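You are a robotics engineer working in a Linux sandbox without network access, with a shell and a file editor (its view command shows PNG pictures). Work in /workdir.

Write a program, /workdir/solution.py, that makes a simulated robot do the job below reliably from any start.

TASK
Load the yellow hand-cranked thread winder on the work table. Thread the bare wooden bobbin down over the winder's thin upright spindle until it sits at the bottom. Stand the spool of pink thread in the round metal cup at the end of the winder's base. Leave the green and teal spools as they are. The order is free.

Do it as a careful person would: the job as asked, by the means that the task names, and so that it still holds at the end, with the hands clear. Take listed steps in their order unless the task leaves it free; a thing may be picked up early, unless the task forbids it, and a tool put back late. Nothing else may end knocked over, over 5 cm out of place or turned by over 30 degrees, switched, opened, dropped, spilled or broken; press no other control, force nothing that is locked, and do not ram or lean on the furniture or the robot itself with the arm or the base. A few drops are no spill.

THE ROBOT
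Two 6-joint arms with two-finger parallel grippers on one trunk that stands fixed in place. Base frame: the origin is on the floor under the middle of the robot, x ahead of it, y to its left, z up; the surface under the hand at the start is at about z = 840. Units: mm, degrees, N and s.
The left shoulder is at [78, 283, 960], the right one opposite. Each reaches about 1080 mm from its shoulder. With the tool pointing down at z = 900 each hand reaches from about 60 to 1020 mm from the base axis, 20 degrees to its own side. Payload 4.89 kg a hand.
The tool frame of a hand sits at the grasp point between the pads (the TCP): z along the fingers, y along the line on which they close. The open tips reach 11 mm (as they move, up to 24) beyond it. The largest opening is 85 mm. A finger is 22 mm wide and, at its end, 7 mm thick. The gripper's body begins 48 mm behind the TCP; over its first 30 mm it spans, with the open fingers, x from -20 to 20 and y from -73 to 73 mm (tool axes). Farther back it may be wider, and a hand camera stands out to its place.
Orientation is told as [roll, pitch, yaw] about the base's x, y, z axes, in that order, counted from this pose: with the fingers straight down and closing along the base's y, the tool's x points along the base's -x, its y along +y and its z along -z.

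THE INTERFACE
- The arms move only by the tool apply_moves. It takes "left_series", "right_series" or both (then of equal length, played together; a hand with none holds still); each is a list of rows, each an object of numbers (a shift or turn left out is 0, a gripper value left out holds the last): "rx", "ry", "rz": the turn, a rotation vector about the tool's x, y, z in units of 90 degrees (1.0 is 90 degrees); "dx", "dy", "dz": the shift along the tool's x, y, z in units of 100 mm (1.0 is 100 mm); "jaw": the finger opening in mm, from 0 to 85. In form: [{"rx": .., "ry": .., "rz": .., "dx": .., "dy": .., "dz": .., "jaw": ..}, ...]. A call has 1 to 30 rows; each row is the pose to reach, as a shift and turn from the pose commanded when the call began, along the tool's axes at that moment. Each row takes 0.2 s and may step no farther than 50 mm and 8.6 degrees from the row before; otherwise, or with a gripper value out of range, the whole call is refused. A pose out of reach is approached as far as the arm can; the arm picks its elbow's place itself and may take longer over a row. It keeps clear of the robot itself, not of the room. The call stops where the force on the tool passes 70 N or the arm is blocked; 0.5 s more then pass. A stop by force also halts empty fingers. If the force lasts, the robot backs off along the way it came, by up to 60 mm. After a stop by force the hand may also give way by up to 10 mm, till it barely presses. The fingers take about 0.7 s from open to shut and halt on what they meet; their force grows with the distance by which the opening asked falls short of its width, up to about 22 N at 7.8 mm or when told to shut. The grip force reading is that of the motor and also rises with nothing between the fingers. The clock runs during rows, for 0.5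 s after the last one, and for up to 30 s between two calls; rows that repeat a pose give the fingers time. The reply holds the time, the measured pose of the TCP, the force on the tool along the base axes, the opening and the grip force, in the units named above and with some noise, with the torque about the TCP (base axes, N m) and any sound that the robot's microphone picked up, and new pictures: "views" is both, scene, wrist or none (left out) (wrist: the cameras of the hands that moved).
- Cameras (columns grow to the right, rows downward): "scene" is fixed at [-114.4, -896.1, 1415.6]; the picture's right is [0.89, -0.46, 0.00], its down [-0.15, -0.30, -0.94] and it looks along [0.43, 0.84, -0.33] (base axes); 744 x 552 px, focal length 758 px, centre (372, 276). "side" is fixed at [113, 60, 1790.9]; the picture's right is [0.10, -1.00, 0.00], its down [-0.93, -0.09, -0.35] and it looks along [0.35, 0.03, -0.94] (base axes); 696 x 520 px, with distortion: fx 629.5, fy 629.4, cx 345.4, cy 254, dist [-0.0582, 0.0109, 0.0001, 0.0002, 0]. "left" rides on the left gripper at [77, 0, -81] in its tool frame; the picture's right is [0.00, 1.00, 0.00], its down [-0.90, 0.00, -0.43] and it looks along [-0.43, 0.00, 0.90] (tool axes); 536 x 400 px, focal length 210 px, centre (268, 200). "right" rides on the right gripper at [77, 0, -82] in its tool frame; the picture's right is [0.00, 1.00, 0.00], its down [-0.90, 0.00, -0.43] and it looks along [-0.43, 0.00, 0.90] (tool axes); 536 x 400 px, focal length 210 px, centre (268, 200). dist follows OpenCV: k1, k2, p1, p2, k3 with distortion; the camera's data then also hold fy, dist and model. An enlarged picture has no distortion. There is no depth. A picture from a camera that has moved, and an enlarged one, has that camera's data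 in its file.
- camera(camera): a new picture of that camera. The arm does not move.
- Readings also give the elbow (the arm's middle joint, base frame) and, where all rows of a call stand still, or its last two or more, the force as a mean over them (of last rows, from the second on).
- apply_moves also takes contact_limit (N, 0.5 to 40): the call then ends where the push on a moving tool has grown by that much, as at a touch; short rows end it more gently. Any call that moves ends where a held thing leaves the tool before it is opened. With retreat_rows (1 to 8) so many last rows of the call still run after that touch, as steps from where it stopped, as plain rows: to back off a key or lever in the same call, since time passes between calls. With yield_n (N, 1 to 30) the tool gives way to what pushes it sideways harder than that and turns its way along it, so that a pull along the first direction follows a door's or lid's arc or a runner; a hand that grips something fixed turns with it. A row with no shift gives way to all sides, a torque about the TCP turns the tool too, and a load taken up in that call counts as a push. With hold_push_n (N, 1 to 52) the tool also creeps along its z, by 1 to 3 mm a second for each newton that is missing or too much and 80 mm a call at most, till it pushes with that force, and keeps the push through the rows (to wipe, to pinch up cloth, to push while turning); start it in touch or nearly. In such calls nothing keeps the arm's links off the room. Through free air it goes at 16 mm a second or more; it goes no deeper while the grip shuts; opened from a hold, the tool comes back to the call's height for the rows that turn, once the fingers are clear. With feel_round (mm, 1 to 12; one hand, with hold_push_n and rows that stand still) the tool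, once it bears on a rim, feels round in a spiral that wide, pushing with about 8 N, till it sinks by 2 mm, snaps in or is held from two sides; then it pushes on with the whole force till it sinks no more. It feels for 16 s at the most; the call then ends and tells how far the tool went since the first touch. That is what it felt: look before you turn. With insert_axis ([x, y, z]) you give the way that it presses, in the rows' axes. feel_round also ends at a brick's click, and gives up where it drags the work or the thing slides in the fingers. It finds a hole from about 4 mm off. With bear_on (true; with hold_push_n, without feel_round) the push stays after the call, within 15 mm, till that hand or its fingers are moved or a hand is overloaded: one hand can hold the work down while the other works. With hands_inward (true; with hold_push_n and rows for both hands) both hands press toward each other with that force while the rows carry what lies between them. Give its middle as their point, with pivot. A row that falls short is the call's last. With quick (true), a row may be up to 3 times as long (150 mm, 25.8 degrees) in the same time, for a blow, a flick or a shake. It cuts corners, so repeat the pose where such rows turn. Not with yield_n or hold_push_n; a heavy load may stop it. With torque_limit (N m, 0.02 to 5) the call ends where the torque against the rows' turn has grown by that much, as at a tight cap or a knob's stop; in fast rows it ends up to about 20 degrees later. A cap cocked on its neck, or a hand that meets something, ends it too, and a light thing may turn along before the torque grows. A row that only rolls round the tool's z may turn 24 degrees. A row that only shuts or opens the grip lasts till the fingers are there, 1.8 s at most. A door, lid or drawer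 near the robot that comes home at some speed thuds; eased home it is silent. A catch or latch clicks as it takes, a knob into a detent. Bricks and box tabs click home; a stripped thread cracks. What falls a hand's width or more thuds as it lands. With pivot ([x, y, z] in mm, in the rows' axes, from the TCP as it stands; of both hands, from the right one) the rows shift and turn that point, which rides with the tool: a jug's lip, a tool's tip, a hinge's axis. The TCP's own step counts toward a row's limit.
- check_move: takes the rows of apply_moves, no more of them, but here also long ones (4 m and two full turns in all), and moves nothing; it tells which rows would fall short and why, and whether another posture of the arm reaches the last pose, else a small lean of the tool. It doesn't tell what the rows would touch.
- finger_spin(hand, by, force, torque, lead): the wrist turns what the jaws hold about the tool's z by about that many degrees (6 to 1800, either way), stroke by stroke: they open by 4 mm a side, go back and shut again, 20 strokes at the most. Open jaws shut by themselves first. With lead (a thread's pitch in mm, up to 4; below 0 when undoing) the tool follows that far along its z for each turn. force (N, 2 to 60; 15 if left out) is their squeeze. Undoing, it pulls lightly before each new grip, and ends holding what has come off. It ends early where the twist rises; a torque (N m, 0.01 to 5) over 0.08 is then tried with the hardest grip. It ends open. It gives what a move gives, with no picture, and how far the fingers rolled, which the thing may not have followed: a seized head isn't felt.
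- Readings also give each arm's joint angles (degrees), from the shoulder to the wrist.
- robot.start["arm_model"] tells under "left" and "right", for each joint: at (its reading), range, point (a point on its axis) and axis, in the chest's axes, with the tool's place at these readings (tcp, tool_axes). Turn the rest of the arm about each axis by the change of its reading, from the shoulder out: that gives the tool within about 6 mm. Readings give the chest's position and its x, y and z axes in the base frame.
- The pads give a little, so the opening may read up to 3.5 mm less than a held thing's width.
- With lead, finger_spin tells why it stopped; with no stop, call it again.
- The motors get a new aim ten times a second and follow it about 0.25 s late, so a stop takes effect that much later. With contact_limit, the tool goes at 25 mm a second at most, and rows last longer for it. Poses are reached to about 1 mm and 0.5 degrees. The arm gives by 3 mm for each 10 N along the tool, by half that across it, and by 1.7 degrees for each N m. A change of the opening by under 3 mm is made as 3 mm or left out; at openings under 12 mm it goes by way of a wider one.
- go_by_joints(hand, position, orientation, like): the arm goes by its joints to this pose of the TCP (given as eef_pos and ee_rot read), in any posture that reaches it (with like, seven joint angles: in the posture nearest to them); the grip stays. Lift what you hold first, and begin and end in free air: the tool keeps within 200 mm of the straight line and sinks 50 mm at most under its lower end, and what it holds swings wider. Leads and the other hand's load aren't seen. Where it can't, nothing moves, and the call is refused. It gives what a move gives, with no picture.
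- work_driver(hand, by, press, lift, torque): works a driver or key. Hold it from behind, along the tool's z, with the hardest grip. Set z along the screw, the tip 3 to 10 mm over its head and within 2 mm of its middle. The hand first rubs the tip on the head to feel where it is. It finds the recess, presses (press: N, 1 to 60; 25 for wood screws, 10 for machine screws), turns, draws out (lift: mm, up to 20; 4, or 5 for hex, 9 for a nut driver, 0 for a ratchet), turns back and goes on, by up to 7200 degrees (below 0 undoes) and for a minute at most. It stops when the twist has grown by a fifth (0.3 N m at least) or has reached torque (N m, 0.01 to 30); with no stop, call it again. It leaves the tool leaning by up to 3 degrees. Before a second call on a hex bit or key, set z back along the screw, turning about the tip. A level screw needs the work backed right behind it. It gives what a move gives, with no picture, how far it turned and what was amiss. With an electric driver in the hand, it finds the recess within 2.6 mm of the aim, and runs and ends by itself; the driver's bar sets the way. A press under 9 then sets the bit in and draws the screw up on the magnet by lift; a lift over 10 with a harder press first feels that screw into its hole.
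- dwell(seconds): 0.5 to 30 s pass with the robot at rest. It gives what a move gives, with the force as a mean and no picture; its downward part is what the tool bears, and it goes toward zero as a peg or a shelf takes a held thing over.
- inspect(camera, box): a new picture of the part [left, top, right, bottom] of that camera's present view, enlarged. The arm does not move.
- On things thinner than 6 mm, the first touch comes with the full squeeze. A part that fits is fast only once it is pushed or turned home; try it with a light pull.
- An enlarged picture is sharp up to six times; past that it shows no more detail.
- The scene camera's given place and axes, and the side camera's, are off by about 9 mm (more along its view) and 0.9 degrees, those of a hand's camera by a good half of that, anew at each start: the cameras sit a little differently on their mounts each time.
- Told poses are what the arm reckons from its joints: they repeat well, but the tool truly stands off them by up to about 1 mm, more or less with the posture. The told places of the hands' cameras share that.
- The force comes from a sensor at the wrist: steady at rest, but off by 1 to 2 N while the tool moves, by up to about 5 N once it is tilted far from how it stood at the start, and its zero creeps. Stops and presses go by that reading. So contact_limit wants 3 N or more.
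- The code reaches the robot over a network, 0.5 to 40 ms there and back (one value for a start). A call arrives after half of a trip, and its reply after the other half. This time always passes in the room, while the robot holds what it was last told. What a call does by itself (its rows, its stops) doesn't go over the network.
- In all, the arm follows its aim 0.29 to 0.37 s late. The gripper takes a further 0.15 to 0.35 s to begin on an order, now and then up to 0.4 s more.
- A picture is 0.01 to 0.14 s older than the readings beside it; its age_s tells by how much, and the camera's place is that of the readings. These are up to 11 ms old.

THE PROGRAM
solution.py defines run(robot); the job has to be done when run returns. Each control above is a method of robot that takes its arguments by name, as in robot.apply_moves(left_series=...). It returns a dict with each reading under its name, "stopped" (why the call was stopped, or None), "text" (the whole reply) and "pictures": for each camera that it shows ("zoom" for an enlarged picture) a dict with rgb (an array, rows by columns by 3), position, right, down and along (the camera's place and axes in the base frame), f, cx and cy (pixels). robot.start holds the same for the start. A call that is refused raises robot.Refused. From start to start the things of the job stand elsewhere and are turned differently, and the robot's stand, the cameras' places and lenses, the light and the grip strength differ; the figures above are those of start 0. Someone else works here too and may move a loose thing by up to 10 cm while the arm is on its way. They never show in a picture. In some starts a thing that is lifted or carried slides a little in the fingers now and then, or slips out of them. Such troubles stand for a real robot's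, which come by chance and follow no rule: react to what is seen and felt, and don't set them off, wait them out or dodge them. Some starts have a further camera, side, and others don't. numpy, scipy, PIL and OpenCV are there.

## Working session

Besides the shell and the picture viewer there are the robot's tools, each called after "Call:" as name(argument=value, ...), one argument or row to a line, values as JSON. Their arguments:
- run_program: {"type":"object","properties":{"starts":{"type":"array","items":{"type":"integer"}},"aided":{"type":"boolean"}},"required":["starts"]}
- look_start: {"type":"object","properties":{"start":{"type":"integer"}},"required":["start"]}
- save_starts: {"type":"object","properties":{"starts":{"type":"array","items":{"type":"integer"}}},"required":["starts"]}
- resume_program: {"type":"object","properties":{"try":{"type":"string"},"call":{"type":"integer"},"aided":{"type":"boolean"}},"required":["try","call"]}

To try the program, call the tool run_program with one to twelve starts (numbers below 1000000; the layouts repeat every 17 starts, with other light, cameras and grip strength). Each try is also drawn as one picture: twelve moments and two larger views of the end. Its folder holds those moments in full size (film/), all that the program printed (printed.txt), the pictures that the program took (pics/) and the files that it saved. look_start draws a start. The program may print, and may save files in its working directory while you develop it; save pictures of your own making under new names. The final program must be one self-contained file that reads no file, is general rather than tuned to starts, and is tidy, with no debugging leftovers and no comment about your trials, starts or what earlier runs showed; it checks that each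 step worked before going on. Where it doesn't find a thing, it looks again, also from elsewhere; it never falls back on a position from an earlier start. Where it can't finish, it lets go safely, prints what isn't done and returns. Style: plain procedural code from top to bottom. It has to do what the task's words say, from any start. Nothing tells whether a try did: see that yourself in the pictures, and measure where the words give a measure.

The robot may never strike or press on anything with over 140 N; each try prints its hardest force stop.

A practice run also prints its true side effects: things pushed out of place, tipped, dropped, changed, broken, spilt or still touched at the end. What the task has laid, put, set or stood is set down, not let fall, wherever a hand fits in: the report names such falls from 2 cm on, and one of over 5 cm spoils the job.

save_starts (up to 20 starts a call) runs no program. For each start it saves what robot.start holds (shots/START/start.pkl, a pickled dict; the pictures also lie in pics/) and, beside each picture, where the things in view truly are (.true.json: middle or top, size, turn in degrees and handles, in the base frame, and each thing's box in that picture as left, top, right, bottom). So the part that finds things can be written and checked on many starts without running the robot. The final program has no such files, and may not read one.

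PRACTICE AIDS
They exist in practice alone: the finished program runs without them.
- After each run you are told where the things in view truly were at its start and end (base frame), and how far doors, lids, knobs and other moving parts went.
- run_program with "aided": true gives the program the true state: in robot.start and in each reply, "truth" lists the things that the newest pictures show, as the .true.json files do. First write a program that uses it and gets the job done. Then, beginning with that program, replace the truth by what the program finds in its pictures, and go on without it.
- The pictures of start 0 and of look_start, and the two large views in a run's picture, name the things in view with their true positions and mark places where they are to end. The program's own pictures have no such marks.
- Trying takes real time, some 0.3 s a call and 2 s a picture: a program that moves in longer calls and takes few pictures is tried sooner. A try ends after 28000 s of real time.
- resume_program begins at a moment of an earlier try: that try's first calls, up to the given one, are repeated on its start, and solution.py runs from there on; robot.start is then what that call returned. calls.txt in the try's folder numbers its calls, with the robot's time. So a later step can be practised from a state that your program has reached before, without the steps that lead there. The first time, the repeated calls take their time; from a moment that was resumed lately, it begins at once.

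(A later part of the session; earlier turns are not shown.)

View /workdir/runs/008_start11/film.png

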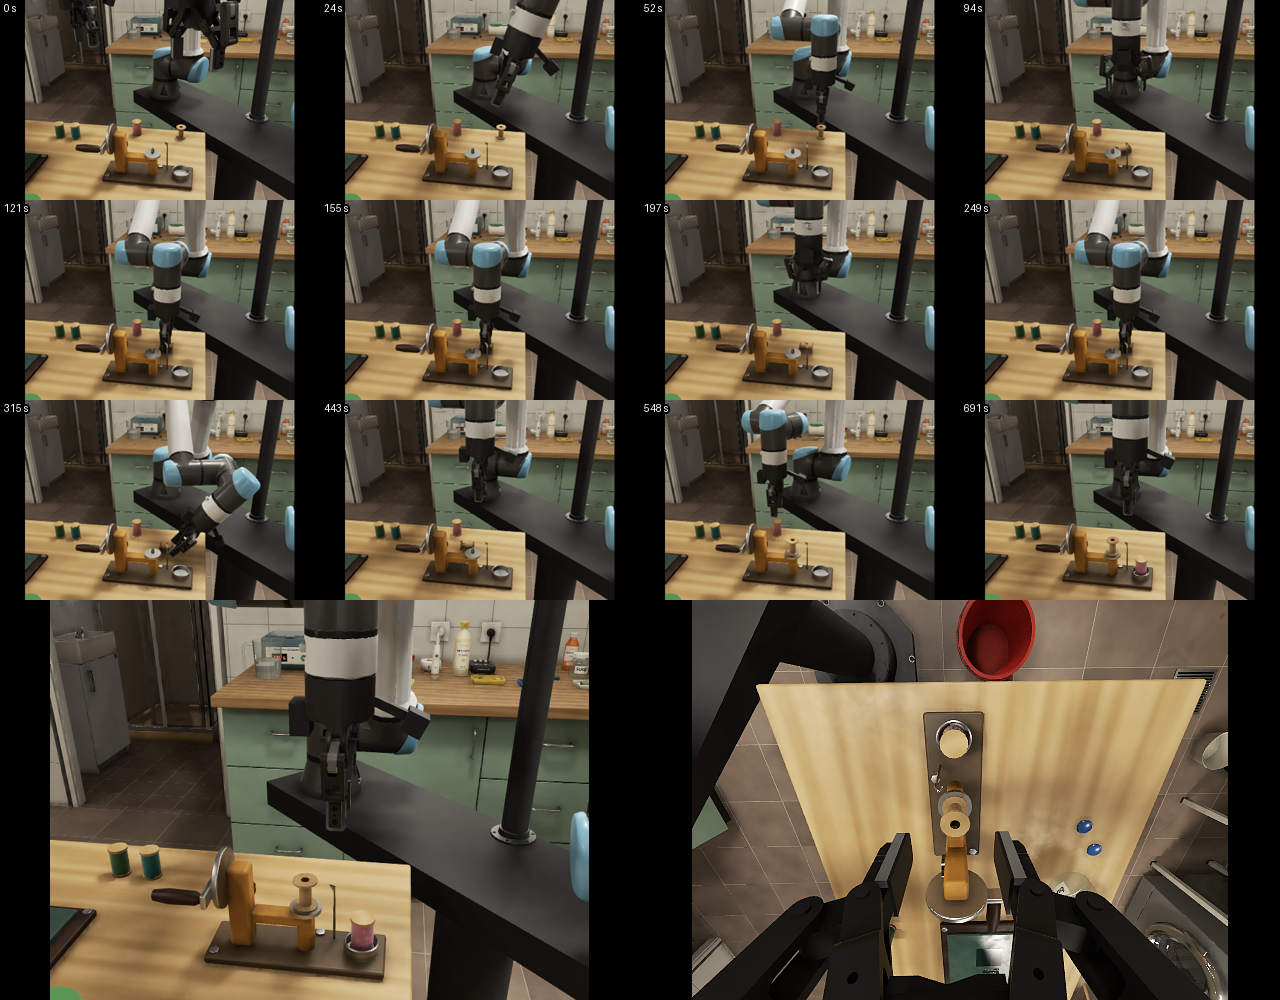

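```bash
cd /workdir && ls && wc -l main.py && cat main.py | sed -n 1,430p
```

```text
brief.sh
build.sh
cal.pkl
dat.py
hooks.py
lib0.py
main.py
mont.py
off.py
pics
runs
short.py
shots
solution.py
start0
story.py
stress.py
summ.py
t1.py
t10.py
t11.py
t2.py
t3.py
t4.py
t5.py
t6.py
t7.py
t8.py
t9.py
v
vis.py
827 main.py
"""Load the thread winder: the bobbin goes on the spindle, the pink spool in the cup.

The right hand does the job with its own camera. Round things are found by matching their outlines
with the edges in its pictures. Lengths are in mm and angles in degrees. A pose is
[x, y, z, roll, pitch, yaw] in the base frame. The winder's frame has its origin on the table under
the spindle, its first axis toward the cup and its third axis up.
"""
from itertools import product
from types import SimpleNamespace

import cv2
import numpy as np
from scipy.ndimage import distance_transform_edt
from scipy.optimize import least_squares
from scipy.spatial.transform import Rotation

UP = np.array([0.0, 0.0, 1.0])
TABLE_HEIGHT = 840.0
RIGHT_ARM_AXIS = np.array([60.0, -420.0])
LEFT_HAND_PARKED = np.array([450.0, 520.0, 1230.0, 0.0, 0.0, 0.0])

# Round things: stacked cylinders (radius, from, to along the axis) and further edges (radius, height).
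# "seat" is a place in the winder's frame: that of a part, or where a loose thing's middle has to end.
# "grip" is the point to hold, along the axis, and "depth" how far beyond the TCP that point should lie.
DISC = {"solids": [(20.9, -6, 0)], "rings": [], "seat": np.array([0, 0, 76.0])}
CUP = {"solids": [(23.0, -16.5, 0)], "rings": [(19.8, 0)], "seat": np.array([73, 0, 28.5])}
BOBBIN = {"name": "wooden bobbin", "colour": "wood", "height": 40.0, "grip": 18.5, "depth": -8.0,
          "solids": [(15.7, -20, -16.9), (7.8, -16.9, 16.9), (15.7, 16.9, 20)], "rings": [(5.3, -20), (5.3, 20)],
          "seat": np.array([0, 0, 96.0]), "play": 3.0, "undone": "the bobbin does not sit on the spindle"}
SPOOL = {"name": "pink spool", "colour": "pink", "height": 50.0, "grip": 15.0, "depth": 3.0,
         "solids": [(15.9, -25, -21), (14.5, -21, 21), (15.9, 21, 25)], "rings": [],
         "seat": np.array([73, 0, 41.0]), "play": 6.0, "undone": "the pink spool does not stand in the cup"}
FLANGE_RADIUS = 16.0

# Obstacles in the winder's frame: a rectangle (two ranges), a radius added all round, and the top.
WINDER = [(-2000, 2000, -2000, 2000, 0, 0),  # table
          (-129, 106, -37.5, 37.5, 0, 12),  # base
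          (-92, 0, -12, 12, 0, 68),  # beam
          (-97, -66, -15, 24, 0, 134),  # tower
          (-178, -96, -48, 48, 0, 155),  # wheel and crank
          (29, 39, 3, 19, 0, 101),  # thread guide
          (0, 0, 0, 0, 21, 76),  # disc
          (0, 0, 0, 0, 4, 94),  # spindle
          (73, 73, 0, 0, 23, 30)]  # cup

TRAVEL_HEIGHT = 200.0
CARRY_MARGIN = 16.0
CARRY_PACE = 15.0
ATTEMPTS = 12


class Setback(Exception):
    """A step did not work out; the hand is freed and the thing is looked for afresh."""


# ---------------------------------------------------------------- geometry

def unit(vectors):
    return vectors / np.linalg.norm(vectors, axis=-1, keepdims=True)


def lattice(spans, step):
    ticks = [np.arange(-round(span / step), round(span / step) + 1) * step for span in spans]
    return np.stack(np.meshgrid(*ticks, indexing="ij"), -1).reshape(-1, len(spans))


def leaning(lean, heading):
    lean, heading = np.radians([lean, heading])
    return np.array([np.sin(lean) * np.cos(heading), np.sin(lean) * np.sin(heading), np.cos(lean)])


def heading_of(vector):
    return np.degrees(np.arctan2(vector[1], vector[0]))


def frame_along(axis, hint):
    side = unit(np.cross(axis, hint + np.array([1e-3, 2e-3, 0])))
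    return np.column_stack([np.cross(side, axis), side, axis])


def tool_axes(pose):
    return Rotation.from_euler("xyz", pose[3:], degrees=True).as_matrix() * [-1, 1, -1]


def pose_at(point, in_tool, angles):
    """The pose with these angles that brings a point of the tool's frame to a point of the base frame."""
    pose = np.concatenate([point, angles]).astype(float)
    pose[:3] -= tool_axes(pose) @ in_tool
    return pose


def raised(pose, lift):
    return pose + [0, 0, lift, 0, 0, 0]


def half_height(shape, axis):
    return shape["height"] / 2 * abs(axis[2]) + FLANGE_RADIUS * np.linalg.norm(axis[:2])


def from_winder(job, points):
    return job.origin + points @ job.frame.T


def to_winder(job, points):
    return (points - job.origin) @ job.frame


# ---------------------------------------------------------------- pictures

def make_view(picture, mount):
    axes = Rotation.from_matrix(np.column_stack([picture["right"], picture["down"], picture["along"]]))
    view = {"told": (np.array(picture["position"], float), axes.as_matrix()), "f": picture["f"],
            "middle": np.array([picture["cx"], picture["cy"]]), "rgb": picture["rgb"].astype(np.float32), "edges": {}}
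    return remount(view, mount)


def remount(view, mount):
    """The view with the camera's told place corrected by the mount's error (shift, rotation vector)."""
    place, axes = view["told"]
    return dict(view, place=place + axes @ mount[:3],
                axes=axes @ Rotation.from_rotvec(mount[3:], degrees=True).as_matrix())


def project(view, points):
    local = (points - view["place"]) @ view["axes"]
    return view["f"] * local[..., :2] / np.maximum(local[..., 2:], 1.0) + view["middle"] - 0.5


def in_sight(view, points):
    """Whether points lie in the picture and above the fingers in it."""
    local = (points - view["place"]) @ view["axes"]
    pixels = project(view, points)
    inside = ((pixels > 6) & (pixels < np.array(view["rgb"].shape[1::-1]) - 6)).all(-1)
    return inside & (local[..., 1] < 0.16 * local[..., 2])


def sample(image, pixels):
    flat = pixels.reshape(-1, 2).astype(np.float32)
    count = len(flat)
    flat = np.pad(flat, ((0, -count % 1024), (0, 0))).reshape(-1, 1024, 2)
    values = cv2.remap(image, flat, None, cv2.INTER_LINEAR)
    return values.reshape(len(flat) * 1024, -1)[:count].reshape(pixels.shape[:-1] + image.shape[2:])


def tint(view, points):
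    """Redness and blueness at these points, as logarithms of the ratios to green."""
    logs = np.log(sample(view["rgb"], project(view, points)) + 8)
    return logs[..., ::2] - logs[..., 1:2]


def edge_field(view, spread):
    """The directions of the picture's edges as doubled angles, whatever their contrast, spread by some pixels."""
    spread = round(spread * 2) / 2
    if spread not in view["edges"]:
        if spread:
            field = cv2.GaussianBlur(edge_field(view, 0), (0, 0), spread) * (1 + spread ** 2 / 1.5) ** 0.5
        else:
            smooth = cv2.GaussianBlur(view["rgb"], (0, 0), 0.9)
            level = cv2.GaussianBlur(view["rgb"], (0, 0), 4.0) + 25
            gx = cv2.Scharr(smooth, -1, 1, 0) / 32 / level
            gy = cv2.Scharr(smooth, -1, 0, 1) / 32 / level
            xx, yy, xy = (gx * gx).mean(2), (gy * gy).mean(2), (gx * gy).mean(2)
            energy = cv2.GaussianBlur(xx + yy, (0, 0), 2.0) + 0.010 ** 2
            field = np.dstack([xx - yy, 2 * xy]) / (2 * energy[..., None])
        view["edges"][spread] = field
    return view["edges"][spread]


def outline(shape, centre, axis, eye, count):
    """Points on those edges of a shape that the eye sees, each with its step along the edge."""
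    frame = frame_along(axis, eye - centre)
    eye = (eye - centre) @ frame
    angle = (np.arange(count) + 0.5) * 2 * np.pi / count
    radial = np.column_stack([np.cos(angle), np.sin(angle), np.zeros(count)])
    around = np.cross(UP, radial) * 2 * np.pi / count
    circles = shape["rings"] + [(radius, end) for radius, *ends in shape["solids"] for end in ends]
    points = [radius * radial + height * UP for radius, height in circles]
    steps = [radius * around for radius, _ in circles]
    for (radius, low, high), sign in product(shape["solids"], (-1, 1)):
        if eye[0] > radius:
            pieces = max(1, round((high - low) * count / 100))
            heights = low + (np.arange(pieces)[:, None] + 0.5) * (high - low) / pieces
            cosine = radius / eye[0]
            points.append(radius * np.array([cosine, sign * np.sqrt(1 - cosine ** 2), 0]) + heights * UP)
            steps.append(np.tile(UP * (high - low) / pieces, (pieces, 1)))
    points, steps = np.vstack(points), np.vstack(steps)

    rays = eye - points + 1e-6
    squares = (rays[:, :2] ** 2).sum(1)
    nearest = -(points[:, :2] * rays[:, :2]).sum(1) / squares
    seen = np.ones(len(points), bool)
    for radius, low, high in shape["solids"]:
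        outside = (points[:, :2] ** 2).sum(1) - (radius - 0.05) ** 2
        half = np.sqrt(np.maximum(nearest ** 2 - outside / squares, 0))
        ends = np.sort((np.array([[low + 0.05], [high - 0.05]]) - points[:, 2]) / rays[:, 2], axis=0)
        seen &= np.minimum(nearest + half, ends[1]) <= np.maximum(np.maximum(nearest - half, ends[0]), 0)
    return centre + points[seen] @ frame.T, steps[seen] @ frame.T


def edge_match(view, shape, centre, axis, shifts, blur, count):
    """For each shift of the shape, how well its outline follows the picture's edges (0 to about 1)."""
    points, steps = outline(shape, centre, axis, view["place"], count)
    du, dv = (project(view, points + steps / 2) - project(view, points - steps / 2)).T
    length = np.hypot(du, dv) + 1e-6
    weights = np.column_stack([dv * dv - du * du, -2 * du * dv]) / length[:, None] / length.sum()
    scale = view["f"] / max((centre - view["place"]) @ view["axes"][:, 2], 1.0)
    field = sample(edge_field(view, min(blur * scale, 12)), project(view, points + shifts[:, None]))
    return (field * weights).sum((1, 2))


def sighting(shape, centre, axis=UP, match=0.0):
    return SimpleNamespace(shape=shape, centre=centre, axis=axis, match=match)


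def best_first(things):
    return sorted(things, key=lambda thing: -thing.match)


def slide_fit(views, thing, spans, step=2.0, frame=np.eye(3), finest=0.125):
    """Shift a thing over ever finer grids to where its outline matches best."""
    centre = thing.centre
    while True:
        shifts = lattice(spans, step) @ frame.T
        match = np.mean([edge_match(view, thing.shape, centre, thing.axis, shifts, 0.6 * step, 32 if step > 1 else 64)
                         for view in views], 0)
        centre = centre + shifts[match.argmax()]
        if step <= finest:
            return sighting(thing.shape, centre, thing.axis, match.max())
        spans = np.minimum(spans, 1.5 * step)
        step /= 2


def ray_fit(view, thing, span):
    """Fit a thing in one view, which tells its distance less well than its direction."""
    frame = frame_along(unit(thing.centre - view["place"]), view["axes"][:, 0]) * [1, 1, 4]
    return slide_fit([view], thing, [span, span, span / 4], frame=frame)


def lean_fit(views, thing, pivots):
    """Turn a fitted thing about the pivots, if its outline then matches clearly better."""
    best = thing
    for angle in (16, 8, 8, 4, 2):
        for pivot, sign in product(pivots, (-1, 1)):
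            axis = Rotation.from_rotvec(sign * angle * pivot, degrees=True).apply(best.axis)
            turned = slide_fit(views, sighting(best.shape, best.centre, axis), [4, 4, 4])
            best = best_first([best, turned])[0]
    return best if best.match > thing.match + 0.08 else thing


def sweep(views, shape, axis, tiles):
    """The best place for a shape in each tile of 39 mm, the best first; more views count for more."""
    shifts = lattice([18, 18, 0], 3.0)
    found = []
    for tile in tiles:
        total, count = np.zeros(len(shifts)), np.zeros(len(shifts))
        for view in views:
            seen = in_sight(view, tile + shifts)
            if seen.any():
                total += seen * edge_match(view, shape, tile, axis, shifts, 1.2, 24)
                count += seen
        match = total / (count + 0.3)
        found.append(sighting(shape, tile + shifts[match.argmax()], axis, match.max()))
    return best_first(found)


def distinct(things):
    kept = []
    for thing in best_first(things):
        if all(np.linalg.norm((thing.centre - other.centre)[:2]) > 24 for other in kept):
            kept.append(thing)
    return kept


def colour_of(job, views, thing):
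    """The colour of a thing's waist, from the view that shows it best: "pink", "green" (or teal), "wood" or None."""
    view = min(views, key=lambda view: abs(unit(view["place"] - thing.centre) @ thing.axis))
    frame = frame_along(thing.axis, view["place"] - thing.centre)
    radius = thing.shape["solids"][1][0]
    waist = np.array([radius * leaning(90, angle) + height * UP for angle in (-30, 0, 30) for height in (-8, 0, 8)])
    red, blue = np.median(tint(view, thing.centre + waist @ frame.T), 0) - job.wood
    if 0.06 < red < 0.65 and blue > 0.15 and red + blue > 0.38:
        return "pink"
    if red < -0.17:
        return "green"
    return "wood" if -0.1 < red < 0.3 and blue < 0.13 else None


# ---------------------------------------------------------------- the arm

def hand_pose(job, hand="right"):
    return np.array([*job.reading[hand + "_eef_pos"], *job.reading[hand + "_ee_rot"]], float)


def spaced(waypoints, pace, turn):
    """Poses through the waypoints, at most pace mm and turn degrees apart."""
    poses = [waypoints[0]]
    for goal in waypoints[1:]:
        change = goal - poses[-1]
        count = int(max(np.linalg.norm(change[:3]) / pace, np.abs(change[3:]).sum() / turn)) + 1
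        poses += list(poses[-1] + change * np.arange(1, count + 1)[:, None] / count)
    return np.array(poses)


def rows_for(start, poses):
    axes = tool_axes(start)
    rows = []
    for pose in poses:
        shift = (pose[:3] - start[:3]) @ axes / 100
        turn = Rotation.from_matrix(axes.T @ tool_axes(pose)).as_rotvec(degrees=True) / 90
        rows.append(dict(zip(("dx", "dy", "dz", "rx", "ry", "rz"), np.concatenate([shift, turn]).tolist())))
    return rows


def follow(job, waypoints, pace=40.0, hand="right", **options):
    """Move through the waypoints; tells whether the hand arrived. Only a touch that was asked for may stop it."""
    poses = spaced([hand_pose(job, hand), *waypoints], pace, 7.0)[1:]
    for first in range(0, len(poses), 24):
        part = poses[first:first + 24]
        rows = rows_for(hand_pose(job, hand), part)
        job.reading = job.robot.apply_moves(**{hand + "_series": rows + rows[-1:]}, **options)
        stopped = job.reading["stopped"]
        if stopped and ("contact_limit" not in options or "left the tool" in stopped):
            raise Setback(stopped)
        if stopped or np.abs(hand_pose(job, hand) - part[-1]).max() > 4:
            return False
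    return True


def arrive(job, waypoints, pace=40.0, **options):
    if not follow(job, waypoints, pace, **options):
        raise Setback("the hand did not get to its place")


def set_jaw(job, opening):
    job.reading = job.robot.apply_moves(right_series=[{"jaw": float(opening)}] * 2)
    return job.reading["right_grip_width"]


def overhead_route(job, goal):
    """Up, across above everything on the table, and down to the goal."""
    return [raised(pose, max(job.origin[2] + TRAVEL_HEIGHT - pose[2], 0)) for pose in (hand_pose(job), goal)] + [goal]


def reachable(job, goal):
    poses = spaced([hand_pose(job), *overhead_route(job, goal)], 200, 45)
    return "every row is in reach" in job.robot.check_move(right_series=rows_for(poses[0], poses[1:]))["text"]


def look(job, point=None, radius=None):
    """A picture of the right hand's camera: of the field beyond the fingers, or enlarged round a point."""
    place, axes, lens = job.lens
    size = np.array(lens["rgb"].shape[1::-1])
    low, high = size * [1 / 6, 0], size * [5 / 6, 2 / 3]
    if point is not None:
        pose = hand_pose(job)
        local = ((point - pose[:3]) @ tool_axes(pose) - place) @ axes
        scale = lens["f"] / max(local[2], 20.0)
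        half = np.clip(radius * scale / size[1], 0.09, 0.5) * size
        middle = np.clip(local[:2] * scale + lens["middle"], half, size - half)
        low, high = middle - half, middle + half
    reply = job.robot.inspect(camera="right", box=[round(float(edge)) for edge in (*low, *high)])
    return make_view(reply["pictures"]["zoom"], job.mount)


# ---------------------------------------------------------------- keeping clear

def hand_spheres(job, pose, openings):
    """Spheres (x, y, z in the winder's frame, radius) round the hand, its wrist and what it holds."""
    spheres = [(85, 0, -97, 24), (55, 0, -112, 18), (0, 0, -70, 22), (0, 0, -105, 42), (0, 0, -145, 45),
               (0, 0, -190, 50), (0, 0, -242, 60)]
    for opening, side in product(openings, (-1, 1)):
        tip = np.sqrt(57.15 ** 2 - (opening / 2 - 5.4) ** 2) - 33
        finger = [(x, 3.5, tip - back, 3.5) for x in (-7.5, 0, 7.5) for back in (3.5, 11, 19)]
        finger += [(0, 6, tip - 28, 11), (0, 17, tip - 44, 16), (0, 14, tip - 70, 20), (0, 8, tip - 95, 22)]
        spheres += [(x, side * (opening / 2 + y), z, radius) for x, y, z, radius in finger]
    if job.held:
        frame = frame_along(job.held.axis, UP)
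        face = [np.zeros(3)] + [(FLANGE_RADIUS - 3) * leaning(90, angle) for angle in range(0, 360, 36)]
        spheres += [(*job.held.centre + frame @ (point + end * (job.held.shape["height"] / 2 - 3) * UP), 3)
                    for point in face for end in (-1, 1)]
    spheres = np.array(spheres, float)
    axes = tool_axes(pose)
    wrist = pose[:3] - 242 * axes[:, 2]
    reach = wrist[:2] - RIGHT_ARM_AXIS
    across = leaning(90, heading_of(reach) - np.degrees(np.arcsin(min(127 / np.linalg.norm(reach), 1))) - 90)
    forearm = wrist - 100 * unit(np.cross(across, axes[:, 2])) + np.outer([0, 127], across)
    places = np.vstack([pose[:3] + spheres[:, :3] @ axes.T, forearm])
    return to_winder(job, places), np.append(spheres[:, 3], [60, 60])


def offsets(job, places):
    """For each place and obstacle: the level distance between them, and the height over the obstacle's top."""
    boxes = np.array(WINDER + job.obstacles, float)
    beside = np.maximum(np.maximum(boxes[:, 0:4:2] - places[:, None, :2], places[:, None, :2] - boxes[:, 1:4:2]), 0)
    return np.maximum(np.linalg.norm(beside, axis=2) - boxes[:, 4], 0), places[:, 2:] - boxes[:, 5]


def clearance(job, pose, opening):
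    """The least gap between the hand, open or gripping, and the obstacles; the held thing is left out."""
    empty = SimpleNamespace(**dict(vars(job), held=None))
    places, radii = hand_spheres(empty, pose, (opening, 2 * FLANGE_RADIUS))
    level, over = offsets(job, places)
    return (np.hypot(level, np.maximum(over, 0)) - radii[:, None]).min()


def carrying_height(job, pose):
    """The lowest height of the TCP at which the hand and its load pass safely over the obstacles."""
    places, radii = hand_spheres(job, pose, (2 * FLANGE_RADIUS,))
    level, over = offsets(job, places)
    return pose[2] + CARRY_MARGIN - (over - radii[:, None])[level < radii[:, None] + 6].min()


def easiest(job, options):
    """Of options (cost, pose, opening): the one in reach that is cheapest, roomiest and leans least away."""
    ranked = []
    for cost, pose, opening in options:
        gap = clearance(job, pose, opening)
        if gap > 2.5:
            wrist_ahead = max(-tool_axes(pose)[0, 2], 0)
            ranked.append((cost - min(gap, 14) + 25 * wrist_ahead + abs(pose[5] - job.yaw) / 45, pose, opening))
    for _, pose, opening in sorted(ranked, key=lambda option: option[0])[:60]:
        if reachable(job, pose):
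            return pose, opening
    raise Setback("no room for the hand")


# ---------------------------------------------------------------- finding the winder

def winder_candidates(view, table):
    """Pairs of a disc and a cup, the right way apart and in line with the yellow beam, the best first."""
```

```bash
cd /workdir && cat main.py | sed -n 430,900p
```

```text
    """Pairs of a disc and a cup, the right way apart and in line with the yellow beam, the best first."""
    tiles = lattice([270, 390, 0], 39.0) + [*view["place"][:2] + [100, 0], table]
    discs, cups = ([slide_fit([view], part, [2, 2, 0], 1.0, finest=1)
                    for part in sweep([view], shape, UP, tiles + shape["seat"][2] * UP)[:10]] for shape in (DISC, CUP))
    pairs = []
    for disc, cup in product(discs, cups):
        along = (cup.centre - disc.centre) * [1, 1, 0]
        if abs(np.linalg.norm(along) - CUP["seat"][0]) < 9:
            beam = disc.centre - np.outer([30, 37, 44, 51], unit(along)) - 8 * UP
            if np.median(tint(view, beam)[:, 1]) < np.median(tint(view, disc.centre + lattice([8, 8, 0], 8))[:, 1]) - 0.25:
                pairs.append((disc, cup))
    return sorted(pairs, key=lambda pair: -pair[0].match - pair[1].match)


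def find_winder(job):
    for (x, y, yaw), rise in zip([(450, 60, 0), (530, 0, 0), (400, -170, 0), (380, 150, -45), (520, -150, 60),
                                  (450, 60, 30), (450, 60, -30)], (0, 0, 0, 0, 0, 35, -35)):
        follow(job, [np.array([x, y, TABLE_HEIGHT + 330, 0, 0, yaw])])
        for parts in winder_candidates(look(job), TABLE_HEIGHT + rise)[:2]:
            view = look(job, (parts[0].centre + parts[1].centre) / 2, 80)
            parts = [ray_fit(view, part, 8) for part in parts]
            if min(part.match for part in parts) > 0.45:
                return parts
    raise Setback("the winder was not found")


def adjust(sights, places):
    """The mount's error and the parts' places that best explain sights (told camera, part's number, seen place)."""
    def errors(unknowns):
        turn = Rotation.from_rotvec(unknowns[3:6], degrees=True).as_matrix()
        guessed = unknowns[6:].reshape(-1, 3)
        misses = [unknowns[:3] / 5, unknowns[3:6] / 0.6, (guessed - places).ravel() / 30]
        for (place, axes), number, seen in sights:
            miss = ((guessed[number] - place) @ axes - unknowns[:3]) @ turn - seen
            along = miss @ unit(seen)
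            misses += [(miss - along * unit(seen)) / 0.15, [along / 2]]
        return np.concatenate(misses)

    unknowns = least_squares(errors, np.append(np.zeros(6), places), loss="soft_l1").x
    return unknowns[:6], unknowns[6:].reshape(-1, 3)


def measure_winder(job):
    """Look at the disc and the cup from all round: that gives their places and how the camera really sits."""
    places = np.array([part.centre for part in find_winder(job)])
    sights = []
    for roll, pitch, yaw, aim in ((0, 0, 0, (0, 0, 230)), (0, 0, 90, (35, 0, 140)), (0, -20, 45, (20, 30, 160)),
                                  (20, 0, 0, (35, 0, 170)), (0, 0, -90, (35, 0, 130)), (0, -20, -45, (35, 0, 170)),
                                  (0, 0, -45, (20, -40, 125))):
        follow(job, [pose_at([*places.mean(0)[:2], places[0, 2]], aim, [roll, pitch, yaw])])
        view = look(job, places.mean(0), 75)
        for number, shape in enumerate((DISC, CUP)):
            part = ray_fit(view, sighting(shape, places[number]), 14)
            if part.match > 0.45:
                sights.append((view["told"], number, (part.centre - view["place"]) @ view["axes"]))
        job.mount, places = adjust(sights, places)
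    along = (places[1] - places[0]) * [1, 1, 0]
    if len(sights) < 9 or abs(np.linalg.norm(along) - CUP["seat"][0]) > 2:
        raise Setback("the winder could not be measured")
    job.origin = places[0] - DISC["seat"]
    job.frame = frame_along(UP, along)
    job.yaw = (heading_of(along) + 100) % 180 - 100


# ---------------------------------------------------------------- finding the loose things

def survey(job, turn):
    """Pictures of the table round the winder; each turn takes them from elsewhere."""
    yaw, spread = ((0, 0), (45, 30), (-45, 60))[turn]
    set_jaw(job, 85)
    views = []
    for x, y in ((20, 30 + spread), (-130 - spread / 2, 30), (-130, -180 - spread), (20 + spread / 2, -190 - spread)):
        follow(job, overhead_route(job, np.array([*job.origin + [x, y, 240], 0, 0, yaw])))
        views.append(look(job))

    grid = lattice([400, 400, 0], 10.0)
    points = from_winder(job, grid)
    tints = np.array([np.where(in_sight(view, points)[:, None], tint(view, points), np.nan) for view in views])
    by_the_base = (np.abs(grid[:, 0]) < 80) & (np.abs(np.abs(grid[:, 1]) - 90) < 30)
    job.wood = np.nanmedian(tints[:, by_the_base], axis=(0, 1))
    bare = (np.abs(tints - job.wood).max(2) < 0.13).any(0)
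    room = 10 * distance_transform_edt(np.pad(bare.reshape(81, 81), 1))[1:-1, 1:-1].ravel()
    job.bare_spots = [(spot, free) for spot, free in zip(grid, room) if free > 40 and not (spot % 20).any()]
    return views


def scan(job, views, shape, axis, colours):
    """The likeliest places on the table for a thing with this axis and one of these colours."""
    tiles = job.origin + lattice([275, 350, 0], 39.0) + [-50, -90, half_height(shape, axis)]
    found = []
    for thing in sweep(views, shape, axis, tiles)[:40]:
        showing = [view for view in views if in_sight(view, thing.centre)]
        if len(found) < 8 and showing and colour_of(job, showing, thing) in colours:
            thing = slide_fit(showing, thing, [2, 2, 0], 1.0, finest=0.5)
            thing.match *= len(showing) / (len(showing) + 0.3)
            thing.colour = colour_of(job, showing, thing)
            found.append(thing)
    return found


def look_twice(job, point, turn=0):
    """Enlarged pictures of a place from two sides."""
    views = []
    for yaw in ((45, -45), (45, 135), (-90, 0))[turn]:
        height = point[2] - job.origin[2]
        follow(job, overhead_route(job, pose_at(point, [-40, 0, max(TRAVEL_HEIGHT - height, 130)], [0, 0, yaw])))
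        views.append(look(job, point, 62))
    return views


def examine(job, guess, turn):
    """Look closely at a candidate; gives it as it really stands, leans or lies, or None if it is not the thing."""
    shape = guess.shape
    views = look_twice(job, guess.centre, turn)
    ground = guess.centre[2] - half_height(shape, guess.axis)
    upright = [UP]
    lying = [leaning(90, heading) for heading in range(0, 180, 10)]
    aslant = [leaning(lean, heading) for lean in (22, 45, 68) for heading in range(0, 360, 24)]
    fits = []
    for axes in (upright, lying, aslant):
        rough = [slide_fit(views, sighting(shape, np.append(guess.centre[:2], ground + half_height(shape, axis) + 6), axis),
                           [18, 18, 12], 3.0, finest=1.5) for axis in axes]
        for thing in best_first(rough)[:2]:
            if axes is lying:
                thing = best_first([slide_fit(views, sighting(shape, thing.centre, leaning(90, heading_of(thing.axis) + turn)),
                                              [2, 2, 2], 1.0) for turn in range(-6, 7, 2)])[0]
            fits.append(lean_fit(views, slide_fit(views, thing, [2, 2, 2], 1.0), frame_along(thing.axis, UP).T[:2]))
        if best_first(fits)[0].match > 0.5:
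            break
    thing = best_first(fits)[0]
    return thing if thing.match > 0.4 and colour_of(job, views, thing) == shape["colour"] else None


def note_obstacles(job, things):
    job.obstacles = []
    for thing in things:
        u, v, height = to_winder(job, thing.centre)
        job.obstacles.append((u, u, v, v, FLANGE_RADIUS + 2, height + thing.shape["height"] / 2))


def find(job, shape):
    """Search the table for a thing, more widely each time, and note what else stands there."""
    for turn in range(3):
        views = survey(job, turn)
        standing = scan(job, views, SPOOL, UP, ("pink", "green")) + scan(job, views, BOBBIN, UP, ("wood",))
        standing = distinct([thing for thing in standing if thing.match > 0.28])
        guesses = [thing for thing in standing if thing.colour == shape["colour"]]
        if turn or not guesses or guesses[0].match < 0.42:
            for heading in range(0, 180, 12):
                guesses += scan(job, views, shape, leaning(90, heading), (shape["colour"],))
        guesses = distinct(guesses)[:1 + 2 * turn]
        if turn:
            guesses += [sighting(shape, from_winder(job, other["seat"])) for other in (BOBBIN, SPOOL)]
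        for guess in guesses:
            thing = examine(job, guess, turn)
            if thing:
                note_obstacles(job, [other for other in standing + job.loaded
                                     if np.linalg.norm((other.centre - thing.centre)[:2]) > 26])
                return thing
    return None


def is_seated(job, thing):
    miss = thing.centre - from_winder(job, thing.shape["seat"])
    return abs(thing.axis[2]) > 0.99 and np.linalg.norm(miss[:2]) < thing.shape["play"] and abs(miss[2]) < 2.5


# ---------------------------------------------------------------- handling

def standing_angles(axis):
    """The roll and pitch of the hand that set an axis of the tool's frame upright."""
    x, y, z = axis * [-1, 1, -1] * (-1 if axis[2] > 0 else 1)
    return np.degrees([np.arctan2(y, z), -np.arctan2(x, np.hypot(y, z))])


def grip_options(thing):
    """Ways to take a thing by its nearer end; those cost least that let the hand stand it upright easily."""
    shape = thing.shape
    if abs(thing.axis[2]) > 0.99:
        yaws = range(-105, 176, 15)
    else:
        yaws = [yaw for yaw in heading_of(thing.axis) + np.array([-180, 0, 180]) if -105 <= yaw <= 175]
    options = []
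    for yaw, pitch in product(yaws, (0, -15, 15, -30, 30, 40, 50, -40)):
        axes = tool_axes([0, 0, 0, 0, pitch, yaw])
        standing = standing_angles(thing.axis @ axes)[1]
        can_stand = abs(standing) < 54
        cost = (abs(standing) + abs(pitch)) / 4 + (3 if pitch < -30 else 0) + (0 if can_stand else 60)
        point = thing.centre - can_stand * shape["grip"] * thing.axis * np.sign(thing.axis @ axes[:, 2])
        for depth, opening in product({shape["depth"], 3, 9, 15}, (60, 44)):
            options.append((cost + 0.8 * (depth - shape["depth"]) + (60 - opening) / 4,
                            pose_at(point, [0, 0, depth], [0, pitch, yaw]), opening))
    return options


def pick(job, thing):
    """Go down on a thing, checking on the way that it still is where it was seen, and grip it."""
    pose, opening = easiest(job, grip_options(thing))
    set_jaw(job, opening)
    arrive(job, overhead_route(job, raised(pose, 60)))
    for lift in (60, 0):
        for _ in range(4):
            arrive(job, [raised(pose, lift)], contact_limit=6)
            seen = slide_fit([look(job, thing.centre, 48)], thing, [12, 12, 4])
            drift = (seen.centre - thing.centre) * [1, 1, 0]
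            if seen.match < 0.3 or np.linalg.norm(drift) > 7:
                raise Setback("it is no longer where it was seen")
            thing, pose = seen, pose + [*drift, 0, 0, 0]
            if np.linalg.norm(drift) < 1.3:
                break
        else:
            raise Setback("it does not keep still")
    note_held(job, thing)
    set_jaw(job, 0)
    carry(job, pose)
    check_held(job)


def holding(job):
    return job.held is not None and 12 < job.reading["right_grip_width"] < 38


def held_thing(job):
    """The held thing in the base frame."""
    pose = hand_pose(job)
    axes = tool_axes(pose)
    return sighting(job.held.shape, pose[:3] + axes @ job.held.centre, axes @ job.held.axis)


def note_held(job, thing):
    pose = hand_pose(job)
    axes = tool_axes(pose)
    job.held = sighting(thing.shape, (thing.centre - pose[:3]) @ axes, thing.axis @ axes)


def check_held(job):
    """See that the thing is still in the fingers, and just where."""
    if not holding(job):
        raise Setback("it is not in the fingers")
    axes = tool_axes(hand_pose(job))
    thing = held_thing(job)
    views = [look(job, thing.centre, 48)]
    thing = lean_fit(views, slide_fit(views, thing, [12, 4, 20], frame=axes), [axes[:, 1]])
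    if thing.match < 0.25:
        raise Setback("it cannot be made out in the fingers")
    note_held(job, thing)


def standing_pose(job, centre, yaw):
    return pose_at(centre, job.held.centre, [*standing_angles(job.held.axis), yaw])


def carry(job, goal):
    """Take the held thing slowly up and across to above the goal, no higher than what is in the way demands."""
    path = spaced([hand_pose(job), goal], 10.0, 6.0)
    heights = [carrying_height(job, pose) for pose in path]
    across = [raised(pose, max(heights) - pose[2]) for pose in (path[0], goal)]
    arrive(job, across + [raised(goal, heights[-1] - goal[2])], CARRY_PACE)


def lower(job, goal):
    """Go down till the held thing touches; gives how far above the goal that was."""
    follow(job, [raised(goal, -6)], 10.0, contact_limit=5)
    return hand_pose(job)[2] - goal[2]


def release(job):
    """Open the fingers, unless they have shut on nothing, and rise clear."""
    if holding(job):
        job.left_at = held_thing(job)
        set_jaw(job, job.reading["right_grip_width"] + 17)
    job.held = None
    follow(job, overhead_route(job, hand_pose(job))[:1], 25.0)


def put_in_seat(job):
    shape = job.held.shape
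    if np.abs(standing_angles(job.held.axis)).max() > 20:
        raise Setback("it has to be stood up and taken anew")
    side = np.sign(to_winder(job, hand_pose(job)[:3])[1])
    for place in (shape["seat"] + [0, 85 * side, 0], shape["seat"]):
        carry(job, standing_pose(job, from_winder(job, place), job.yaw))
        check_held(job)
    for nudge in [np.zeros(3)] * 2 + [0.6 * shape["play"] * leaning(90, angle) for angle in range(0, 360, 60)]:
        goal = standing_pose(job, from_winder(job, shape["seat"] + nudge), job.yaw)
        if clearance(job, goal, 49) < 2:
            raise Setback("this grip leaves the fingers no room at the seat")
        carry(job, goal)
        if lower(job, goal) < 4:
            return release(job)
        carry(job, goal)
        check_held(job)
    raise Setback("it does not go down into its seat")


def set_down(job):
    """Put the held thing on a bare spot of the table nearby, upright if the grip allows."""
    angles = standing_angles(job.held.axis)
    if abs(angles[1]) > 57:
        angles = np.zeros(2)
    height = half_height(job.held.shape, tool_axes([0, 0, 0, *angles, 0]) @ job.held.axis)
    here = to_winder(job, hand_pose(job)[:3])
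    spots = []
    for spot, free in job.bare_spots:
        free = min(free, offsets(job, spot[None])[0][0, 1:].min())
        spots.append((np.linalg.norm((spot - here)[:2]) / 20 - min(free, 80) / 4, from_winder(job, spot + height * UP)))
    options = [(cost, pose_at(centre, job.held.centre, [*angles, yaw]), 49)
               for cost, centre in sorted(spots, key=lambda spot: spot[0])[:12] for yaw in range(-105, 176, 30)]
    goal, _ = easiest(job, options)
    carry(job, goal)
    check_held(job)
    if angles.any():
        centre = goal[:3] + tool_axes(goal) @ job.held.centre
        goal = standing_pose(job, np.append(centre[:2], job.origin[2] + height), goal[5])
        carry(job, goal)
    lower(job, raised(goal, -15))


def free_hand(job):
    """Set down whatever is in the fingers, if need be straight below them, and rise clear."""
    for _ in range(2):
        if job.held:
            job.reading = job.robot.dwell(seconds=1.5)
        if not holding(job):
            break
        try:
            set_down(job)
            break
        except Setback as setback:
            print("Setting down:", setback)
    else:
        pose = hand_pose(job)
        lower(job, raised(pose, job.origin[2] + 25 - pose[2]))
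    release(job)


def load(job, shape, expected=None):
    """Bring one thing to its seat; gives it as it was then seen there, or None."""
    job.left_at = expected
    for attempt in range(ATTEMPTS + 1):
        try:
            free_hand(job)
            guess, job.left_at = job.left_at, None
            thing = (guess and examine(job, guess, 0)) or find(job, shape)
            if thing is None:
                print(f"The {shape['name']} was not found.")
                return None
            if is_seated(job, thing):
                return thing
            if attempt < ATTEMPTS:
                pick(job, thing)
                put_in_seat(job)
        except (Setback, job.robot.Refused) as setback:
            print(f"The {shape['name']}: {setback}")
    return None


# ---------------------------------------------------------------- the job

def prepare(job):
    """Move the left hand out of the way, learn the right hand's camera and measure the winder."""
    picture = job.robot.start["pictures"].get("right") or job.robot.camera(camera="right")["pictures"]["right"]
    lens = make_view(picture, job.mount)
    pose = hand_pose(job)
    job.lens = ((lens["place"] - pose[:3]) @ tool_axes(pose), tool_axes(pose).T @ lens["axes"], lens)
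    for _ in range(3):
        try:
            follow(job, [LEFT_HAND_PARKED], hand="left")
            measure_winder(job)
            return True
        except (Setback, job.robot.Refused) as setback:
            print("The winder:", setback)
            job.mount = np.zeros(6)
    return False


def run(robot):
    job = SimpleNamespace(robot=robot, reading=robot.start, mount=np.zeros(6), held=None, left_at=None,
                          loaded=[], obstacles=[], bare_spots=[])
    if not prepare(job):
        print("Not done: the winder was not found, so neither the bobbin nor the pink spool is loaded.")
        return

    undone = []
    for shape in (BOBBIN, SPOOL):
        thing = load(job, shape)
        if thing:
            job.loaded.append(thing)
        else:
            undone.append(shape["undone"])
    if BOBBIN["undone"] not in undone and not load(job, BOBBIN, job.loaded[0]):
        undone.append(BOBBIN["undone"])

    try:
        free_hand(job)
    except (Setback, robot.Refused) as setback:
        undone.append(f"the hand is not clear ({setback})")
    print("Not done: " + "; ".join(undone) + "." if undone else "The winder is loaded.")
```

```bash
cd /workdir && cat story.py hooks.py stress.py build.sh; ls runs | tail -20; ls runs/008_start3; cat runs/008_start3/printed.txt | tail -30
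```

```text
import sys,re
for d in sys.argv[1:]:
    print('==',d); last={}
    for l in open(d+'/log.txt'):
        l=l.rstrip()
        m=re.match(r'\s+#(\d+) pic (\d+) (.*)',l)
        if m:
            last.update({t[0]:t[1:] for t in eval(m[3] or '[]')}); pic=m[2]; call=m[1]; continue
        if re.match(r'examine|easiest|lower|.*SETBACK|DROPPED|\s+lean|is_seated True|  check',l) or 'heard' in l or 'sound' in l:
            if 'stood up' in l: continue
            if l.startswith('examine'):
                k='wooden' if 'bobbin' in l else 'thread'
                g=re.search(r'm ([\d.]+) \w*> ->',l)
                l=f"#{call} p{pic} exam g{g[1]} "+l.split('->')[1].split('(')[0]+' T'+str(last.get(k))
            l=re.sub(r'\(\d+\.\ds\)|wooden |pink |ax \[-?0\.\s+-?0\.\s+-?1\.\]','',l)
            l=re.sub(r'(\d\d\.\d)\d',r'\1',l); l=re.sub(r'\.0([,\]\)])',r'\1',l)
            print(re.sub(r'\s+',' ',l)[:150])
    print('END',last)


# ---- development logging
import time as _time
np.set_printoptions(precision=2, suppress=True, linewidth=220)
def _log(*a):
    with open('log.txt', 'a') as f: print(*a, file=f)
def _fmt(x):
    if isinstance(x, SimpleNamespace) and hasattr(x, 'centre'):
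        return f"<{x.shape.get('name','part')} {x.centre} ax {x.axis} m {x.match:.2f} {getattr(x,'colour','')}>"
    if isinstance(x, (list, tuple)): return '[' + ', '.join(_fmt(y) for y in x[:5]) + ']'
    return str(x)
_last = {}
def _true(job):
    t = _last.get('truth') or []
    return [(x['name'][:6], x['centre'], x['tilt'], x['yaw']) for x in t if x['name'] in ('wooden bobbin', 'thread spool') and not (x['yaw'] == 135 and x['tilt'] == 0)]
class _Spy:
    def __init__(s, robot): s._r = robot; s.start = robot.start; s.Refused = robot.Refused; s.n = 0; s.p = 0
    def __getattr__(s, k):
        f = getattr(s._r, k)
        def g(**kw):
            r = f(**kw); s.n += 1
            if k == 'inspect': s.p += 1; _last['truth'] = r.get('truth'); _log(f'  #{s.n} pic {s.p}', _true(None) or '')
            if k in ('apply_moves', 'dwell'):
                _log(f'  #{s.n} t', r['clock'], r['right_eef_pos'], r['right_ee_rot'], 'F', r['right_force'], 'w', r['right_grip_width'], r['right_gripper_force'], (r['stopped'] or '')[:70], [l[:150] for l in r['text'].split('\n') if 'sound' in l or 'reach' in l or 'heard' in l] or '')
            if k == 'check_move' and 'every row' not in r['text']: _log('  check', r['text'][:170])
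            return r
        return g
def _wrap(name, show):
    f = globals()[name]
    def g(*a, **k):
        t = _time.process_time()
        try: r = f(*a, **k)
        except Setback as e:
            _log(name, 'SETBACK', e); raise
        s = show(a, r)
        if s is not None: _log(name, s, f'({_time.process_time()-t:.1f}s)')
        return r
    globals()[name] = g
_wrap('ray_fit', lambda a, r: f'{r.match:.2f}')
_wrap('measure_winder', lambda a, r: f'origin {a[0].origin} u {a[0].frame[:,0]} mount {a[0].mount}')
_wrap('scan', lambda a, r: _fmt(distinct(r)) if a[3][2] > .9 else _fmt(distinct(r)[:2]))
_wrap('examine', lambda a, r: _fmt(a[1]) + ' -> ' + _fmt(r))
_wrap('find', lambda a, r: f'obst {np.array(a[0].obstacles)[:, [0,2,5]].tolist() if a[0].obstacles else []} spots {len(a[0].bare_spots)} wood {a[0].wood}' if 0 else f'obst {[np.round(o)[[0,2,5]].tolist() for o in a[0].obstacles]} spots {len(a[0].bare_spots)} wood {a[0].wood}')
_wrap('easiest', lambda a, r: f'{r[0]} open {r[1]} gap {clearance(a[0], r[0], r[1]):.1f}')
_wrap('check_held', lambda a, r: _fmt(a[0].held) + ' abs ' + str(hand_pose(a[0])[:3] + tool_axes(hand_pose(a[0])) @ a[0].held.centre))
_wrap('lower', lambda a, r: f'{r:.1f}')
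_wrap('is_seated', lambda a, r: r)
_wrap('pick', lambda a, r: 'ok')
_wrap('put_in_seat', lambda a, r: 'ok')
_wrap('set_down', lambda a, r: 'ok')
import sys as _sys
_sf = slide_fit
def slide_fit(*a, **k):
    r = _sf(*a, **k)
    who = _sys._getframe(1).f_code.co_name
    if who in ('pick', 'check_held'): _log('    fit in', who, _fmt(r))
    return r
_lf = lean_fit
def lean_fit(*a, **k):
    r = _lf(*a, **k)
    if r is not a[1]: _log('    lean', _fmt(r))
    return r
_run = run
def run(robot):
    _run(_Spy(robot))

# ---- practice only: drop things on purpose
_rng = None
_drops = {'wooden bobbin': 2, 'pink spool': 1}
_pis = put_in_seat
def put_in_seat(job):
    global _rng
    if _rng is None: _rng = np.random.default_rng(int(abs(job.robot.start['left_eef_pos'][0]) * 10 + job.robot.start['pictures']['right']['rgb'].mean() * 100))
    name = job.held.shape['name']
    if _drops[name] > 0 and np.abs(standing_angles(job.held.axis)).max() < 20:
        _drops[name] -= 1
        place = np.array([_rng.uniform(-60, 20), _rng.uniform(65, 95), 60])
        goal = standing_pose(job, from_winder(job, place), _rng.uniform(-80, 10))
        carry(job, goal)
        goal[2] = job.origin[2] + _rng.uniform(80, 105); goal[4] = _rng.choice([-1, 1]) * _rng.uniform(25, 40)
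        arrive(job, [goal], 15)
        set_jaw(job, 50); job.held = None
        _log('DROPPED')
        raise Setback('dropped on purpose')
    return _pis(job)
#!/bin/bash
cd /workdir; cat main.py "$@" > solution.py; python3 -c "import ast;ast.parse(open('solution.py').read())" && wc -l solution.py
004_start3
004_start5
004_start6
004_start7
004_start8
004_start9
005_start8
006_start0
007_start1
007_start2
007_start3
007_start5
007_start6
007_start7
007_start8
007_start9
008_start10
008_start11
008_start3
008_start7
calls.txt
film
film.png
log.txt
pics
printed.txt
solution.py
The wooden bobbin: dropped on purpose
The wooden bobbin: it has to be stood up and taken anew
The wooden bobbin: dropped on purpose
The wooden bobbin: it has to be stood up and taken anew
The wooden bobbin: it has to be stood up and taken anew
The pink spool: dropped on purpose
The pink spool: it has to be stood up and taken anew
The winder is loaded.
```

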